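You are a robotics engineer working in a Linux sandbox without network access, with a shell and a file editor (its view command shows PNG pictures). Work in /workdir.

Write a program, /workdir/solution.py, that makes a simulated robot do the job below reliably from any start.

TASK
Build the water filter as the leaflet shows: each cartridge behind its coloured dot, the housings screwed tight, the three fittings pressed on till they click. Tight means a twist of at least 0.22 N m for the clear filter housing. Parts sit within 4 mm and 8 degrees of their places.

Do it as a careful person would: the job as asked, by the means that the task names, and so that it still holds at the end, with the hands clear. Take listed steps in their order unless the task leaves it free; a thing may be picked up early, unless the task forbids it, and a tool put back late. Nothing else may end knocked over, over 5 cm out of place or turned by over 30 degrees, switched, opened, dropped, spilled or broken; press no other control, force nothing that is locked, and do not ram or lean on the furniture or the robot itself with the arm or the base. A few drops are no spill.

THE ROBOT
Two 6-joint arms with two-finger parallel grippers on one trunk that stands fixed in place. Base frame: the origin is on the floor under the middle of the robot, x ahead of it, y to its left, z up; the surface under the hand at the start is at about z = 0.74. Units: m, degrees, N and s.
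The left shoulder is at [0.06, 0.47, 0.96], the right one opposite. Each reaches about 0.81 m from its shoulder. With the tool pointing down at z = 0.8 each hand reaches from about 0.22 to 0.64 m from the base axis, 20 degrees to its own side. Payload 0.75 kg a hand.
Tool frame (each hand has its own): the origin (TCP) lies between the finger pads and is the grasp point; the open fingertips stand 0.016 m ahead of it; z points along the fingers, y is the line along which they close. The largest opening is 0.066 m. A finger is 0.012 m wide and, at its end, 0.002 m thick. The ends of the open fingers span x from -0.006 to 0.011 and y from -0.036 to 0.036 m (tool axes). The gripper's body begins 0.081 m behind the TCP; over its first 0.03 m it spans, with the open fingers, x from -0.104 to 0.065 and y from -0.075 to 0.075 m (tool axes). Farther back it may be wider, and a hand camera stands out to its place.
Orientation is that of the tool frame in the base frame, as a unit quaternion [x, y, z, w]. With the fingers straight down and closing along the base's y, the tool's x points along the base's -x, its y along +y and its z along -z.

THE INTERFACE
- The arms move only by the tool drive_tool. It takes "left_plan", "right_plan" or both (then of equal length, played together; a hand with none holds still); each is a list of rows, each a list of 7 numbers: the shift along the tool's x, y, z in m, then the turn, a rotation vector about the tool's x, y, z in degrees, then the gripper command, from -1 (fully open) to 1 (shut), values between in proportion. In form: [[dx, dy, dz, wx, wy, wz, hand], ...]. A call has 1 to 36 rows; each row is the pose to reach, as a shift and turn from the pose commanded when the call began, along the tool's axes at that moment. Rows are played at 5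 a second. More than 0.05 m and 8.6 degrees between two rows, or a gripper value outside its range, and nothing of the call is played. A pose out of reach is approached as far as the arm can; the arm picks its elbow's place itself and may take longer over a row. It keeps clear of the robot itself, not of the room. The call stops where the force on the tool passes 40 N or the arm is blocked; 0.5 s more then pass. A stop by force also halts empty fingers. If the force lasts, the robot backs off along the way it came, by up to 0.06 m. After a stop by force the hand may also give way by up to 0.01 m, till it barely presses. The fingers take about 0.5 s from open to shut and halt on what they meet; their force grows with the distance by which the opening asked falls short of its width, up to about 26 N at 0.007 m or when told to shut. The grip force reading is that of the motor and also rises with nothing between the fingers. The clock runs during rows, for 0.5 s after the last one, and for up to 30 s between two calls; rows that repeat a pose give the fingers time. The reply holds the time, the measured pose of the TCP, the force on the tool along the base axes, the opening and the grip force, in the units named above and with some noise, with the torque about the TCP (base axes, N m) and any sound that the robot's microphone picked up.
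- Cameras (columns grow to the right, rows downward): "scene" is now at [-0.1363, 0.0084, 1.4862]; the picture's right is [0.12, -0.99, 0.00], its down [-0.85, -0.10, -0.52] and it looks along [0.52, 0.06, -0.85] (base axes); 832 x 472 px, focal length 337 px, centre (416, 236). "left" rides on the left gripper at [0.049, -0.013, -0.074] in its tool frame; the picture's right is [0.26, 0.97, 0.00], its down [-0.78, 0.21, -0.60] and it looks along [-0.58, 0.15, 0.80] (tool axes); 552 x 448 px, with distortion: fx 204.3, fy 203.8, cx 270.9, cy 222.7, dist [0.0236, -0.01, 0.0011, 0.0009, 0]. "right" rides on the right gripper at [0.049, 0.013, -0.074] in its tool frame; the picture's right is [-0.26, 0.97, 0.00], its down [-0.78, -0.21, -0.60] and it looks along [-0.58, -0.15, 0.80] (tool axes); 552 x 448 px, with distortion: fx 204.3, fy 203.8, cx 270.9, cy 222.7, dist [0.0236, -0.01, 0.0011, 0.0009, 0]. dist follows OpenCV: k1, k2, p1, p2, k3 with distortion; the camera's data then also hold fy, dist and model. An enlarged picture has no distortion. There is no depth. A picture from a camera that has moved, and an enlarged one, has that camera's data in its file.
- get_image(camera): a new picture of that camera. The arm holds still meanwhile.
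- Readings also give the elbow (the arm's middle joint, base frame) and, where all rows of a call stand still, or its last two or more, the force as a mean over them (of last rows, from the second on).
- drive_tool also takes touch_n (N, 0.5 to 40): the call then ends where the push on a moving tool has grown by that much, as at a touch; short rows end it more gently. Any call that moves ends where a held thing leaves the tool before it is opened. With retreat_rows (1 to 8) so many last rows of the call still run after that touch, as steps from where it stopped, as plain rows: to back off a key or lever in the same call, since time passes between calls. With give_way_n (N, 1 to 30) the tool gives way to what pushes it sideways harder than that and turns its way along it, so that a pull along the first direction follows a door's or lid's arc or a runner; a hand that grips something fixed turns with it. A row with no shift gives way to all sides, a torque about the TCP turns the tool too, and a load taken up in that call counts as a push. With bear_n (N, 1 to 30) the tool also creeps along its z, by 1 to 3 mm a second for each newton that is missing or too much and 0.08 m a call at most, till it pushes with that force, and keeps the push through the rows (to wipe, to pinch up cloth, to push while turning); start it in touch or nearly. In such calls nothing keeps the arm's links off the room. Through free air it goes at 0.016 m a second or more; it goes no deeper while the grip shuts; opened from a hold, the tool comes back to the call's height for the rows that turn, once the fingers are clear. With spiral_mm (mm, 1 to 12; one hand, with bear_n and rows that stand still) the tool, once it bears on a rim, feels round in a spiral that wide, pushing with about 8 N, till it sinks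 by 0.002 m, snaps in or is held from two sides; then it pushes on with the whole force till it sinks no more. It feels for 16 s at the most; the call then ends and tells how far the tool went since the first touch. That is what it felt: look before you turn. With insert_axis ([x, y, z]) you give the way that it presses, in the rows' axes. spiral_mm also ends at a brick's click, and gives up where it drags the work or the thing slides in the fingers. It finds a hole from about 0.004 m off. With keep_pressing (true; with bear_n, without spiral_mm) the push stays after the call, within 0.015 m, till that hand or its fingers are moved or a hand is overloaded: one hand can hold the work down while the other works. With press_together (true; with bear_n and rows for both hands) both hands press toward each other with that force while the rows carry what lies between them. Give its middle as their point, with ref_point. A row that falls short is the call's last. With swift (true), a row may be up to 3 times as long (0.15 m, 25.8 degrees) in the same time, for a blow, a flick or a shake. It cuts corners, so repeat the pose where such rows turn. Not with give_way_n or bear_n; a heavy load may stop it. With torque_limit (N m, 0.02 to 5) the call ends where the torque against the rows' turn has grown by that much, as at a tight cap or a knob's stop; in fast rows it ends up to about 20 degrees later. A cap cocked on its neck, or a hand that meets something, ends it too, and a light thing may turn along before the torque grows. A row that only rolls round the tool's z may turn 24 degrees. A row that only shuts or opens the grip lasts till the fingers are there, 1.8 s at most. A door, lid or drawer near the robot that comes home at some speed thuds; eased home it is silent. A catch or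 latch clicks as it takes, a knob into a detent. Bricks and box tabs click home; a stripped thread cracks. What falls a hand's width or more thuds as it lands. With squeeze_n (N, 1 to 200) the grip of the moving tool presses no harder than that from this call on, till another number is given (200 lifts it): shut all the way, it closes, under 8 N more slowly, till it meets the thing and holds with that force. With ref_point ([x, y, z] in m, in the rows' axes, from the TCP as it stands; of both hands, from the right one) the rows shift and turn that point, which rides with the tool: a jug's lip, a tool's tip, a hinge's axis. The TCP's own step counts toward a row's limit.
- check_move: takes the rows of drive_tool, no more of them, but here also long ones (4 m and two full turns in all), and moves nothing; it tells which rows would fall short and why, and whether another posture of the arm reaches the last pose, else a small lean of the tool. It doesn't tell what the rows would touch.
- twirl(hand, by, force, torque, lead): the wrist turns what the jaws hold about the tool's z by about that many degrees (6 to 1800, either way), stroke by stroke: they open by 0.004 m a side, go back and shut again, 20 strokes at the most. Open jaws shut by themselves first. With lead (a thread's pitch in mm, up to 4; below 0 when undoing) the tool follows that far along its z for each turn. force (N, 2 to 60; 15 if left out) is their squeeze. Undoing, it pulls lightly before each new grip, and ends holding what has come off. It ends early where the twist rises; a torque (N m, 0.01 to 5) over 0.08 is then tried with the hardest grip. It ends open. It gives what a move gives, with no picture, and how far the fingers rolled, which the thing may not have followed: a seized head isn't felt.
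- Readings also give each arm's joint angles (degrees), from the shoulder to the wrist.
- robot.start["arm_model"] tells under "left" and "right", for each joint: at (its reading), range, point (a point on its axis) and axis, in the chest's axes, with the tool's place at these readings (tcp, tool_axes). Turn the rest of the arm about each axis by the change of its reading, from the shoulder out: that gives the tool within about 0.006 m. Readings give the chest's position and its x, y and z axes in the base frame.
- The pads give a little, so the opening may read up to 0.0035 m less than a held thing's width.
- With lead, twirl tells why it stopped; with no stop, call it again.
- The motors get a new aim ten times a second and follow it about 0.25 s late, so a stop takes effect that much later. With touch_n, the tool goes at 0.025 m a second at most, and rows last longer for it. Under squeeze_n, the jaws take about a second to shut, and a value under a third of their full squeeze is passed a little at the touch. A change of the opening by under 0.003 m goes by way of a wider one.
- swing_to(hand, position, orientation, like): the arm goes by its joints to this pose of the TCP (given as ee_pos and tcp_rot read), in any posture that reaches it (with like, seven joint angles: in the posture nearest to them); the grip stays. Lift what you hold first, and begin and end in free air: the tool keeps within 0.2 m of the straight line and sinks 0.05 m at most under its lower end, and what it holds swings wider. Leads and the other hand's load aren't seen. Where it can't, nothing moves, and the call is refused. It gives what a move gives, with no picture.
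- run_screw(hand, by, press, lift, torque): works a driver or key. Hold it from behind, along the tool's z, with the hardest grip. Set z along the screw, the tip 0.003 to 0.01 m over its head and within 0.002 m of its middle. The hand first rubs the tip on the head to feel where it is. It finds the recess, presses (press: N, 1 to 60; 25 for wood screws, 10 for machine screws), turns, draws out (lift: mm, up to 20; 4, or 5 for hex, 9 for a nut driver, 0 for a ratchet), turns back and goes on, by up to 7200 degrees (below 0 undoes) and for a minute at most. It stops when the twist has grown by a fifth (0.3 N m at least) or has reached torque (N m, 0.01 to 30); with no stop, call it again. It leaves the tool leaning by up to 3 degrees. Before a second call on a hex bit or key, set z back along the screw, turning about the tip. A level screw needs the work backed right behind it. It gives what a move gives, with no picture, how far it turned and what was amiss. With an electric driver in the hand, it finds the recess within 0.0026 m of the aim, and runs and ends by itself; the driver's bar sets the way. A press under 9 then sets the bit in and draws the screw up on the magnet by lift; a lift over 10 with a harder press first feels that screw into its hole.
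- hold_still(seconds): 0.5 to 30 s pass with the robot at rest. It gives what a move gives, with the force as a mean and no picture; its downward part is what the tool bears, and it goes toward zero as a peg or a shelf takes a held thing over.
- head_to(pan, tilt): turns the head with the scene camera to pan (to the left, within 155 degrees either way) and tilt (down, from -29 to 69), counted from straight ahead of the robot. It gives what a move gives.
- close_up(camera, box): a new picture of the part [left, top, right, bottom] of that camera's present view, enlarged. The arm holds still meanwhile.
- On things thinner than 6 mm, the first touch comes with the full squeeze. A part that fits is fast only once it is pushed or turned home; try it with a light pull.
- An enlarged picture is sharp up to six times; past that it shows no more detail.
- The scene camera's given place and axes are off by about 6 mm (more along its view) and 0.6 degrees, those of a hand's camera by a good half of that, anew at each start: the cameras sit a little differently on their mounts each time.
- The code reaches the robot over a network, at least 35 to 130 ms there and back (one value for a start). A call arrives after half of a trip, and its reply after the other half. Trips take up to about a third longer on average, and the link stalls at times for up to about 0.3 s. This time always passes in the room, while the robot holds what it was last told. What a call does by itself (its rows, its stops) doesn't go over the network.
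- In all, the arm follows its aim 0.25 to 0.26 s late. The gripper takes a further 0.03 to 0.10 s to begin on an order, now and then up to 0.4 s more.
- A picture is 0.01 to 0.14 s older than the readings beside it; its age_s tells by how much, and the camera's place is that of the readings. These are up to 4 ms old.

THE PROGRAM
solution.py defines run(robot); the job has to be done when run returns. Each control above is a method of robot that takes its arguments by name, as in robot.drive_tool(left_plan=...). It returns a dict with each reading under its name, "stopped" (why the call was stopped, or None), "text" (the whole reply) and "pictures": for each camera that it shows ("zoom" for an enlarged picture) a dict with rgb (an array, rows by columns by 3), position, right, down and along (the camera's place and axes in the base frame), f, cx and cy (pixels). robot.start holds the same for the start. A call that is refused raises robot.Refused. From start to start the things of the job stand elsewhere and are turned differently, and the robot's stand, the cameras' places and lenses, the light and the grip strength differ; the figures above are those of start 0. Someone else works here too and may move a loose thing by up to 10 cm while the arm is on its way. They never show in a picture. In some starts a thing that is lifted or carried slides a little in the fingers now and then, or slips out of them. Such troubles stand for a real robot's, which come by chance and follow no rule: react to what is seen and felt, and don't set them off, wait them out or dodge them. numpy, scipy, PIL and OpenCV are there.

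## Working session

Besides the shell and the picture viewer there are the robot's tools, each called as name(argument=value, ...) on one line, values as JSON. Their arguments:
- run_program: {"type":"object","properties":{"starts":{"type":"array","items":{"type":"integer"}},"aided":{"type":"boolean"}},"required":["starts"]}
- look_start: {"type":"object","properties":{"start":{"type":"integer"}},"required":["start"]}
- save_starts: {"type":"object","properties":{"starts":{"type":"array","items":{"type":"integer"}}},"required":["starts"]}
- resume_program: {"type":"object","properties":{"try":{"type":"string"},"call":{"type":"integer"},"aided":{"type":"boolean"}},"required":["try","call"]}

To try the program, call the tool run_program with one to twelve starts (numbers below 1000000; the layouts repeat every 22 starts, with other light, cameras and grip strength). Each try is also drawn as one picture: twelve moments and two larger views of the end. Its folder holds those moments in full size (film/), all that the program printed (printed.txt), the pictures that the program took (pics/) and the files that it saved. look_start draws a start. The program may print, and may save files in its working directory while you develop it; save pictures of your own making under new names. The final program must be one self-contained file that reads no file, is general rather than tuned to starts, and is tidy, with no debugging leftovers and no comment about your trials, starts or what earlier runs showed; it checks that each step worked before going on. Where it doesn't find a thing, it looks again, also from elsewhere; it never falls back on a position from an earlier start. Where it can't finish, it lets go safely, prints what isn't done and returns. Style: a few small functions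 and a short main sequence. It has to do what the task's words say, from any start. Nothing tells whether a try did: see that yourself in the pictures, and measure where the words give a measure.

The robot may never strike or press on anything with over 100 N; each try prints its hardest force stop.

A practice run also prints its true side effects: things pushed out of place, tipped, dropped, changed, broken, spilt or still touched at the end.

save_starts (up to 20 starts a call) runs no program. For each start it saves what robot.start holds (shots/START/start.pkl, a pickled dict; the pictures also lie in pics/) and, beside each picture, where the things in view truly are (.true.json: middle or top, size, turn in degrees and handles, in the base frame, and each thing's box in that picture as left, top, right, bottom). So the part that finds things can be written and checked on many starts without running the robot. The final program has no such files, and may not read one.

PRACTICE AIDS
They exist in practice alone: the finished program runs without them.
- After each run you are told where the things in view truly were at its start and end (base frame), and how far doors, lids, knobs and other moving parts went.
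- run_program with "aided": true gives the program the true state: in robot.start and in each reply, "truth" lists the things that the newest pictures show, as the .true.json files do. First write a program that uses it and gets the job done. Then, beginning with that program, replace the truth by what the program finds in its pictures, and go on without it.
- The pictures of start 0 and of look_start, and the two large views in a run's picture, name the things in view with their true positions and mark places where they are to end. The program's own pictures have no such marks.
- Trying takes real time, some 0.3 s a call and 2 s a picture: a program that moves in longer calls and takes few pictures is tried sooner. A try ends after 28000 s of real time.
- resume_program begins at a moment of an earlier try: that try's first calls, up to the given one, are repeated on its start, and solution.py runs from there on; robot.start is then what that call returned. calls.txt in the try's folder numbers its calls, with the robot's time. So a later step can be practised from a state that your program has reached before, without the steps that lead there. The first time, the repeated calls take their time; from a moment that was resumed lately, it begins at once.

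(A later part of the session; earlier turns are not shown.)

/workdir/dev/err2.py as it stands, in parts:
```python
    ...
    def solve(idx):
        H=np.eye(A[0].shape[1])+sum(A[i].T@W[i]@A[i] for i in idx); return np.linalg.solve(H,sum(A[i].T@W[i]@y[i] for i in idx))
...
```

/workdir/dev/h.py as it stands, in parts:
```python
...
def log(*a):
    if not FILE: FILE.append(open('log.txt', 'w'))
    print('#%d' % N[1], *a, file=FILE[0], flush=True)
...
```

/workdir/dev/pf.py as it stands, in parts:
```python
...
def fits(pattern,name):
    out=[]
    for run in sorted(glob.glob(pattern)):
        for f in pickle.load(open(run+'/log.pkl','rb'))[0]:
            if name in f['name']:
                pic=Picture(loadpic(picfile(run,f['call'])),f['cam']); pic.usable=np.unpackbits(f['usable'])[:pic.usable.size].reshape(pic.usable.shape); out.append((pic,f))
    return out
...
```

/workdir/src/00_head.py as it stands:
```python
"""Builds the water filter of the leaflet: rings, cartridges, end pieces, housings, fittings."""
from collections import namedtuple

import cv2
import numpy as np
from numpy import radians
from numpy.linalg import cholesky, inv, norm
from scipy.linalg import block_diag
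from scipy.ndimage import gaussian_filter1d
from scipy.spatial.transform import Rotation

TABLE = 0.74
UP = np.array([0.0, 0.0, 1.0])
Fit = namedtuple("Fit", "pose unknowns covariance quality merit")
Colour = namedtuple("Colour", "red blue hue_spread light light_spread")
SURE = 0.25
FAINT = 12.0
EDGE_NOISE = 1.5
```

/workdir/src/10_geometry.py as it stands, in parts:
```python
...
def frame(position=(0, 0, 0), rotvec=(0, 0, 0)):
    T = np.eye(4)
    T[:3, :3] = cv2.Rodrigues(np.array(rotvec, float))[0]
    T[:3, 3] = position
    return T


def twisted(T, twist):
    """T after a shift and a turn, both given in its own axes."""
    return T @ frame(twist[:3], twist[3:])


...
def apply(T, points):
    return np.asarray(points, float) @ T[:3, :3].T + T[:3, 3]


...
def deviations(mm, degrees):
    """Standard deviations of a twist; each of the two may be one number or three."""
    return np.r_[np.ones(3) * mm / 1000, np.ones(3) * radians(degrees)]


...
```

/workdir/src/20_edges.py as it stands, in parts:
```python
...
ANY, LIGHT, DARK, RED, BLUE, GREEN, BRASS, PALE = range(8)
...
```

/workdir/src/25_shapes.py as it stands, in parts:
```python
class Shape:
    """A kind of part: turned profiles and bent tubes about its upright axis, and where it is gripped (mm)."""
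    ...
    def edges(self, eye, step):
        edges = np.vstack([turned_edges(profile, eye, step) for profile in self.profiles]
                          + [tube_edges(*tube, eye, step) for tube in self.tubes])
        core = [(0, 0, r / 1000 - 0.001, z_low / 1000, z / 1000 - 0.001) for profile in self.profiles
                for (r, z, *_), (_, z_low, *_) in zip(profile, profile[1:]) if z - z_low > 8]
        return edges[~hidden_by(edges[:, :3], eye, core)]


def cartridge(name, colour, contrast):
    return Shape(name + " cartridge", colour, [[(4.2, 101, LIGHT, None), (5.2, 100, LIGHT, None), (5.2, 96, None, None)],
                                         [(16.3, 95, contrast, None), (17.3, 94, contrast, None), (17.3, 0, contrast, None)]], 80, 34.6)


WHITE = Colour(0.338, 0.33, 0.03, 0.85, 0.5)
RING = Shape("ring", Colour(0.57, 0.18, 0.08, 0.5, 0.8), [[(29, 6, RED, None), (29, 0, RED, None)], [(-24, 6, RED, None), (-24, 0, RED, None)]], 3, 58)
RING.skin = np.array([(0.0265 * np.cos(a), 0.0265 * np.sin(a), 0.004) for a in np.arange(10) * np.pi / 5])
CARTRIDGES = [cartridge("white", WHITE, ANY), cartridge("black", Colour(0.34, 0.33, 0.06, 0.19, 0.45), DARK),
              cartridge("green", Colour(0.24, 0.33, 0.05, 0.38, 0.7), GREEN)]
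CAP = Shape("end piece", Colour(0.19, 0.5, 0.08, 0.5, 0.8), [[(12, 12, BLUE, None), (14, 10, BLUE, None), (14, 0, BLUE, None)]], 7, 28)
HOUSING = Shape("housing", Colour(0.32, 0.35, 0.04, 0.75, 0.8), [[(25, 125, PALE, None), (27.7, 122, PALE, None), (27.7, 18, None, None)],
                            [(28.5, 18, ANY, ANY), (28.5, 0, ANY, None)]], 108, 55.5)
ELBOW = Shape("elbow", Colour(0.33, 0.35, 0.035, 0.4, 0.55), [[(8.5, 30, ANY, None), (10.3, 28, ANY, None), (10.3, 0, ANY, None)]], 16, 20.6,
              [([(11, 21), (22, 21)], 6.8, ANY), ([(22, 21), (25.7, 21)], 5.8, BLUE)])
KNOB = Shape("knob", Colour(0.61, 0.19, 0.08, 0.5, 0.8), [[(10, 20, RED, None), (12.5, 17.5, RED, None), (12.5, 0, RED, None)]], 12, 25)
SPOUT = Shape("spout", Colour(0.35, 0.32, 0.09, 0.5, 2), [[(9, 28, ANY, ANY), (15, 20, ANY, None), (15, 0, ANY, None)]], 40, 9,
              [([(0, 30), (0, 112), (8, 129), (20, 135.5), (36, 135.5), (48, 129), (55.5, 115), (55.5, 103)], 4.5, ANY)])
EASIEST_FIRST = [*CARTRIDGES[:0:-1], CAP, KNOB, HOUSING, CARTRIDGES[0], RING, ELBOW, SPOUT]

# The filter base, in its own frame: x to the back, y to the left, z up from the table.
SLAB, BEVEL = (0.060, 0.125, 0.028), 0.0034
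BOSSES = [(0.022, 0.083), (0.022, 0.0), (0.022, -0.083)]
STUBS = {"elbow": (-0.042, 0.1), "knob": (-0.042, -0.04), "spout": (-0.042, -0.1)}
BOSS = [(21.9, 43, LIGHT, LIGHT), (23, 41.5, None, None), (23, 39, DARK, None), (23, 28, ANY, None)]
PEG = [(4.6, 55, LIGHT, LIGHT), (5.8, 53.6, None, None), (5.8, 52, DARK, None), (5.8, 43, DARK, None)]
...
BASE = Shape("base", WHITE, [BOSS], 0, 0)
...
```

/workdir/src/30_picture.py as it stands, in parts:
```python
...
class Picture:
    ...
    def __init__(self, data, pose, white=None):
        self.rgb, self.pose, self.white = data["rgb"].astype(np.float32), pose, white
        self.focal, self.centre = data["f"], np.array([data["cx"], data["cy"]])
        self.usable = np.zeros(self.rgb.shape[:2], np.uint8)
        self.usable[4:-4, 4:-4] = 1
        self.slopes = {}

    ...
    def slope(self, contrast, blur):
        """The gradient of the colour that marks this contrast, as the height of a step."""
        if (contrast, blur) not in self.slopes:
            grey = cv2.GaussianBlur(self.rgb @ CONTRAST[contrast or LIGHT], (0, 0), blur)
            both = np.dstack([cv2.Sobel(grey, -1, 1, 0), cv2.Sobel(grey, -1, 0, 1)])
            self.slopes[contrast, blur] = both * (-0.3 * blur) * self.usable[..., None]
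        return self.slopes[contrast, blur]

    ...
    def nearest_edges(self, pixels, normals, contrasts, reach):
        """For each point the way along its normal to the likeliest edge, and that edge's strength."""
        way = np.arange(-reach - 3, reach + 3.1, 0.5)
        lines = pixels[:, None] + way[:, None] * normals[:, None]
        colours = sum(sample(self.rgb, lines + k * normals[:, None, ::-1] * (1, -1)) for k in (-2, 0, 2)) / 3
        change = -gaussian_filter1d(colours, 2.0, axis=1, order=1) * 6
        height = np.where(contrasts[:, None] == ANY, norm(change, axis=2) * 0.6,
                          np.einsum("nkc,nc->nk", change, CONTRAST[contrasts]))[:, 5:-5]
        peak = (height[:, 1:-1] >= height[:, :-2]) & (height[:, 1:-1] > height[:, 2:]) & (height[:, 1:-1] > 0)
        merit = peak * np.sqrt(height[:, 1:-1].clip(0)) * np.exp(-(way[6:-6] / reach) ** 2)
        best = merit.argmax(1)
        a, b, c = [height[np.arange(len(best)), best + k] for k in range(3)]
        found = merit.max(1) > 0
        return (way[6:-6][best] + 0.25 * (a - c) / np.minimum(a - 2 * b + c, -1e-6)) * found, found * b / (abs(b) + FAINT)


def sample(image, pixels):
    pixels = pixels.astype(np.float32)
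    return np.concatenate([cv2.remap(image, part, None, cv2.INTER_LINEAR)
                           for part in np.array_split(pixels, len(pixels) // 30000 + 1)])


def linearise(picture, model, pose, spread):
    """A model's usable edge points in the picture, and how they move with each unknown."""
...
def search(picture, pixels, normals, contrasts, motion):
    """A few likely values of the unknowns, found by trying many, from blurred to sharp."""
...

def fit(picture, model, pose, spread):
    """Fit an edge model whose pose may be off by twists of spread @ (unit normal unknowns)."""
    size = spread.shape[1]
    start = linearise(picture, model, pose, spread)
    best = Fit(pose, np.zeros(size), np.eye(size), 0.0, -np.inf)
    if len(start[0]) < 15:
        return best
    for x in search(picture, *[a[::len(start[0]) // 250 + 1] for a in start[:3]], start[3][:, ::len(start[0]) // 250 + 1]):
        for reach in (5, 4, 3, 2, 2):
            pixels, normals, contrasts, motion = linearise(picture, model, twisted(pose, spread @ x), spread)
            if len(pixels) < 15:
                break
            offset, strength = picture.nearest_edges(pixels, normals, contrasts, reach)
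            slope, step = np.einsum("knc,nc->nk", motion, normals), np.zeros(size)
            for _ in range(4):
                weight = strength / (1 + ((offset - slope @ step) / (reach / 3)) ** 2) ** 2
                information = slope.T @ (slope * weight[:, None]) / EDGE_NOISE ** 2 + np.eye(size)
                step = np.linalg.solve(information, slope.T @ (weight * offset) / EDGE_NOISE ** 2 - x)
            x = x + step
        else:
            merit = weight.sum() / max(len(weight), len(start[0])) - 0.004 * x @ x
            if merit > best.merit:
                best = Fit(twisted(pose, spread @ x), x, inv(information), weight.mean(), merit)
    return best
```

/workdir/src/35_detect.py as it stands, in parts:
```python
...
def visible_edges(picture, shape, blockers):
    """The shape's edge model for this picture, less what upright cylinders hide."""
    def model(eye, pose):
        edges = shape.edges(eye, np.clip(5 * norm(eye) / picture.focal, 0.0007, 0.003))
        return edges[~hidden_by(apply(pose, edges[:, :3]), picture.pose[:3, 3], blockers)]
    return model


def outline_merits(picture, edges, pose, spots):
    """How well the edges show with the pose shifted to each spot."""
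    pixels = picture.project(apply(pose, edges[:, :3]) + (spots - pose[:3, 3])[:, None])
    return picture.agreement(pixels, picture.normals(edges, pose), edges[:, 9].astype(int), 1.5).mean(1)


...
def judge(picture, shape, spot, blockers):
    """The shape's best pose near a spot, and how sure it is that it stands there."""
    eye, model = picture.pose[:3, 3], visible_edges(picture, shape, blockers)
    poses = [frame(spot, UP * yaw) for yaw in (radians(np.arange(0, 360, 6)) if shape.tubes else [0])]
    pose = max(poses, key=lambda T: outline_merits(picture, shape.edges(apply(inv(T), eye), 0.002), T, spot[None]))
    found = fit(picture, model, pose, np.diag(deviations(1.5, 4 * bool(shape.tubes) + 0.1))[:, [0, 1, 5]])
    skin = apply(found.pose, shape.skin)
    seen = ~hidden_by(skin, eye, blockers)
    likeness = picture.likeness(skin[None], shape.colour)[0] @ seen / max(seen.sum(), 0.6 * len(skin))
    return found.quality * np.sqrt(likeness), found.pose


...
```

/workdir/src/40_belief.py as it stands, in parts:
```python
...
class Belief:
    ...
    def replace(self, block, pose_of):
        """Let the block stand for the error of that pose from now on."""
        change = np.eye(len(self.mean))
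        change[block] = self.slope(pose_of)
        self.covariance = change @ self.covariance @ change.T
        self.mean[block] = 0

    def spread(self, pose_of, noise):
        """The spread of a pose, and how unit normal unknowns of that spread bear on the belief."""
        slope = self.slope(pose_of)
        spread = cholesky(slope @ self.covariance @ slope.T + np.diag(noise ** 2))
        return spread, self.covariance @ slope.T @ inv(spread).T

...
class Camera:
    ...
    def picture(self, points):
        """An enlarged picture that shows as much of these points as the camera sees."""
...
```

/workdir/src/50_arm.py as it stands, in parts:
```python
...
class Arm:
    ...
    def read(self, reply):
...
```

View /tmp/a.jpg

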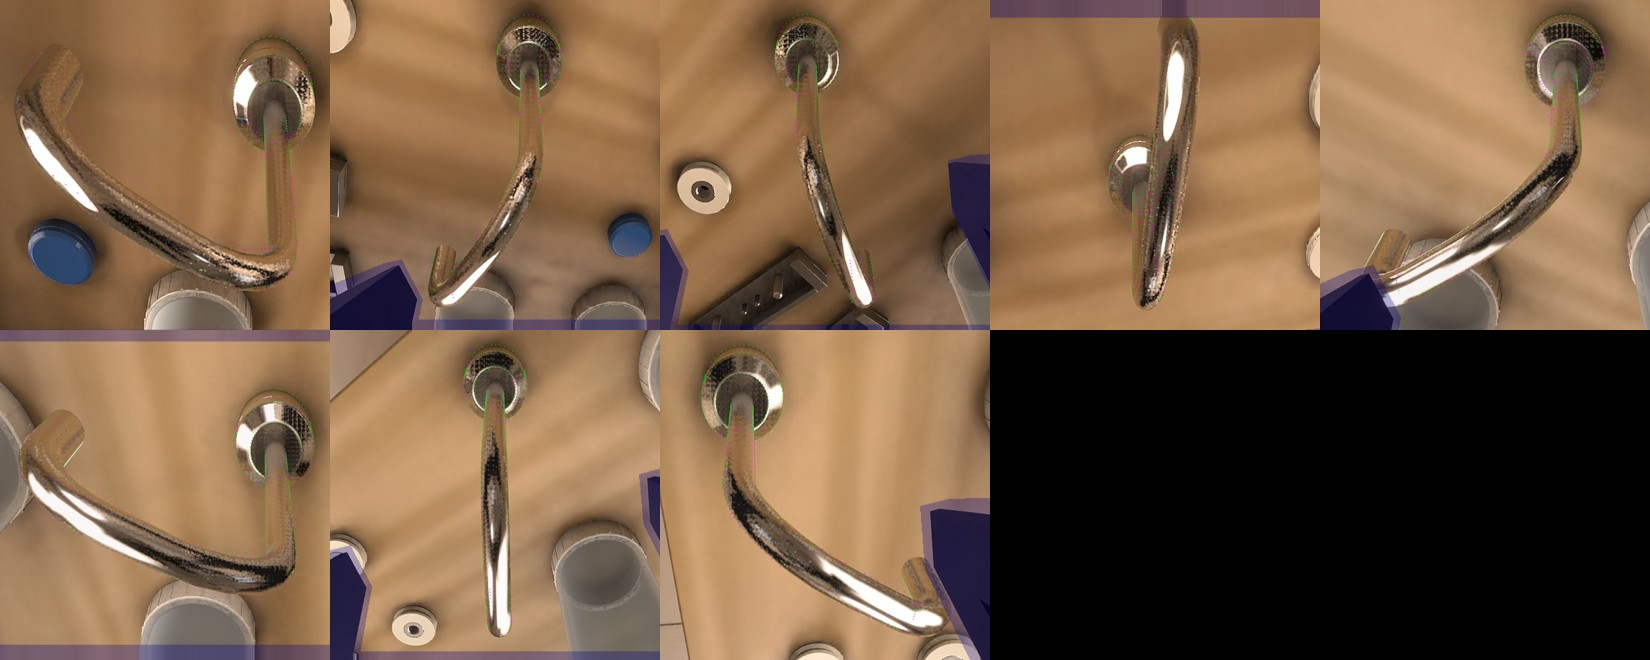

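```bash
cd /workdir && python3 - <<'E'
p='src/25_shapes.py'; s=open(p).read()
a=s.index("def cartridge("); b=s.index("EASIEST_FIRST")
s=s[:a]+'''def cartridge(name, colour, contrast):
    nub = [(4.2, 101, LIGHT, None), (5.7, 100, LIGHT, None), (5.7, 96.4, None, None)]
    body = [(16.3, 95.3, contrast, None), (17.3, 94, contrast, None), (17.3, 0, contrast, None)]
    return Shape(name + " cartridge", colour, [nub, body], 80, 34.6)


def outline(contrast, *corners):
    return [(*corner, contrast, None) for corner in corners]


WHITE = Colour(0.338, 0.33, 0.03, 0.85, 0.5)
RING = Shape("ring", Colour(0.57, 0.18, 0.08, 0.5, 0.8), [outline(RED, (27.9, 6), (28.9, 5), (28.9, 1), (27.9, 0)),
                                                          outline(RED, (-25.1, 6), (-24.4, 5.3), (-24.4, 0.7), (-25.1, 0))], 3, 58)
RING.skin = np.array([(0.0265 * np.cos(a), 0.0265 * np.sin(a), 0.004) for a in np.arange(10) * np.pi / 5])
CARTRIDGES = [cartridge("white", WHITE, ANY), cartridge("black", Colour(0.34, 0.33, 0.06, 0.19, 0.45), DARK),
              cartridge("green", Colour(0.24, 0.33, 0.05, 0.38, 0.7), GREEN)]
CAP = Shape("end piece", Colour(0.19, 0.5, 0.08, 0.5, 0.8), [outline(BLUE, (11.9, 12), (14, 9.7), (14, 0))], 7, 28)
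HOUSING = Shape("housing", Colour(0.32, 0.35, 0.04, 0.75, 0.8),
                [outline(PALE, (24.8, 125), (27.7, 122)) + [(27.7, 17.3, None, None)], [(28.5, 17.3, ANY, ANY), (28.5, 0, ANY, None)]], 108, 55.5)
ELBOW = Shape("elbow", Colour(0.33, 0.35, 0.035, 0.4, 0.55), [outline(ANY, (8.5, 30), (10.3, 28), (10.3, 0))], 16, 20.6,
              [([(11, 21.8), (21.5, 21.8)], 6.8, ANY), ([(22, 21.8), (25.5, 21.8)], 5.8, BLUE)])
KNOB = Shape("knob", Colour(0.61, 0.19, 0.08, 0.5, 0.8), [outline(RED, (10.2, 20.1), (12.4, 17.7), (12.4, 0))], 12, 24.8)
SPOUT = Shape("spout", Colour(0.35, 0.32, 0.09, 0.5, 2), [[(9.5, 24.3, ANY, ANY), (15, 19.5, ANY, ANY), (15, 0, ANY, None)]], 55, 8,
              [([(0, 26), (0, 111), (3, 122), (12, 132), (27, 136), (40, 135.5), (50, 132.5), (55, 123), (56, 102)], 4, ANY)])
'''+s[b:]
open(p,'w').write(s)

p='src/30_picture.py'; s=open(p).read()
s=s.replace("        self.focal, self.centre =","        self.tones = 110 * np.log(self.rgb + TOE)\n        self.focal, self.centre =")
s=s.replace("cv2.GaussianBlur(self.rgb @","cv2.GaussianBlur(self.tones @").replace("sum(sample(self.rgb, lines","sum(sample(self.tones, lines")
a=s.index("def fit(")
s=s[:a]+'''def refine(picture, model, pose, spread, x, reaches=(5, 4, 3, 2, 2)):
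    """The fit nearest to the unknowns x, by drawing the model's points to the picture's edges."""
    for reach in reaches:
        pixels, normals, contrasts, motion = linearise(picture, model, twisted(pose, spread @ x), spread)
        if len(pixels) < 15:
            return Fit(pose, x, np.eye(len(x)), 0.0, 0)
        offset, strength = picture.nearest_edges(pixels, normals, contrasts, reach)
        slope, step = np.einsum("knc,nc->nk", motion, normals), 0 * x
        for _ in range(4):
            weight = strength / (1 + ((offset - slope @ step) / (reach / 3)) ** 2) ** 2
            information = slope.T @ (slope * weight[:, None]) / EDGE_NOISE ** 2 + np.eye(len(x))
            step = np.linalg.solve(information, slope.T @ (weight * offset) / EDGE_NOISE ** 2 - x)
        x = x + step
    return Fit(twisted(pose, spread @ x), x, inv(information), weight.mean(), len(weight))


def fit(picture, model, pose, spread):
    """Fit an edge model whose pose may be off by twists of spread @ (unit normal unknowns)."""
    pixels, normals, contrasts, motion = linearise(picture, model, pose, spread)
    some = slice(None, None, len(pixels) // 250 + 1)
    guesses = search(picture, pixels[some], normals[some], contrasts[some], motion[:, some]) if len(pixels) >= 15 else []
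    return max([refine(picture, model, pose, spread, x) for x in guesses or [np.zeros(spread.shape[1])]],
               key=lambda found: found.quality * min(found.count / max(len(pixels), 1), 1) - 0.004 * norm(found.unknowns) ** 2)
'''
open(p,'w').write(s)
p='src/00_head.py'; s=open(p).read()
s=s.replace("quality merit","quality count").replace("FAINT =","TOE = 25.0\nFAINT ="); open(p,'w').write(s)
p='src/35_detect.py'; s=open(p).read()
s=s.replace("found = fit(picture, model, pose, np.diag(deviations(1.5, 4 * bool(shape.tubes) + 0.1))[:, [0, 1, 5]])","found = refine(picture, model, pose, np.diag(deviations(2, 4))[:, [0, 1, 5]], np.zeros(3), (3, 2, 2))")
s=s.replace('''    poses = [frame(spot, UP * yaw) for yaw in (radians(np.arange(0, 360, 6)) if shape.tubes else [0])]
    pose = max(poses, key=lambda T: outline_merits(picture, shape.edges(apply(inv(T), eye), 0.002), T, spot[None]))
''','''    near = spot + np.mgrid[-1:2, -1:2, :1].reshape(3, -1).T * 0.0015
    poses = [frame(spot, UP * yaw) for yaw in (radians(np.arange(0, 360, 8)) if shape.tubes else [0])]
    merits = np.array([outline_merits(picture, shape.edges(apply(inv(T), eye), 0.002), T, near) for T in poses])
    pose = frame(near[merits.max(0).argmax()] - spot) @ poses[merits.max(1).argmax()]
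''')
open(p,'w').write(s)
E
cat > dev/t7.py <<'E'
exec(open('dev/pf.py').read())
for sh in EASIEST_FIRST+[BASE]:
    F=fits('runs/01[69]*',sh.name); F=F[::len(F)//8+1]; out=[]
    for p,f in F:
        a=fit(p,visible_edges(p,sh,[]),f['prior'],f['spread']); p.tones=p.rgb; p.slopes={}; b=fit(p,visible_edges(p,sh,[]),f['prior'],f['spread'])
        out.append((a.quality,b.quality,norm((a.pose-b.pose)[:3,3])*1000))
    print(sh.name,np.mean(out,0),np.min(out,0)[:2],np.max(out,0)[2:])
E
export OMP_NUM_THREADS=1; (python3 dev/t7.py > /tmp/b.txt 2>&1 &); python3 dev/t3.py; cat /tmp/b.txt
```

```text
22 5.8s 15 [('elbow', 7.0, 132.0), ('spout', 1.0, 115.0)]
23 7.1s 14 []
24 6.7s 14 [('end piece', 7.0, 0.0)]
25 6.4s 12 [('elbow', 1.0, 161.0)]
26 5.8s 15 []
27 6.4s 12 []
28 6.5s 15 [('elbow', 1.0, 179.0)]
29 6.1s 15 []
30 5.2s 15 []
31 6.0s 14 []
32 6.6s 15 []
39 6.2s 14 []
 green cartridge [0.39 0.44 0.48 0.49 0.51] med 0.54 false [0.39 0.37 0.36 0.36]
 black cartridge [0.46 0.49 0.53 0.53 0.53] med 0.56 false [0.44 0.41 0.4  0.36]
       end piece [0.   0.13 0.24 0.26 0.27] med 0.38 false [0.2  0.19 0.15 0.13]
            knob [0.22 0.25 0.29 0.29 0.3 ] med 0.33 false [0.24 0.24 0.14 0.12]
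         housing [0.29 0.3  0.31 0.35 0.36] med 0.47 false [0.37 0.34 0.32 0.31]
 white cartridge [0.36 0.41 0.43 0.44 0.45] med 0.46 false [0.44 0.4  0.38 0.37]
            ring [0.   0.51 0.51 0.51 0.52] med 0.56 false [0.05 0.05 0.04 0.04]
           elbow [0.14 0.14 0.23 0.23 0.27] med 0.30 false [0.2  0.2  0.17 0.17]
           spout [0.26 0.28 0.3  0.31 0.32] med 0.33 false [0.29 0.25 0.24 0.23]
green cartridge [0.31 0.33 0.58] [0.26 0.24] [1.96]
black cartridge [0.42 0.36 0.22] [0.37 0.3 ] [0.28]
end piece [0.55 0.58 0.13] [0.43 0.45] [0.24]
knob [0.33 0.35 0.41] [0.27 0.27] [1.08]
housing [0.5  0.5  0.07] [0.39 0.4 ] [0.18]
white cartridge [0.41 0.41 0.25] [0.32 0.32] [0.38]
ring [0.26 0.27 0.43] [0.19 0.23] [1.2]
elbow [0.33 0.32 0.08] [0.27 0.26] [0.21]
spout [0.35 0.35 0.11] [0.26 0.26] [0.25]
base [0.34 0.37 0.23] [0.26 0.29] [0.4]
```

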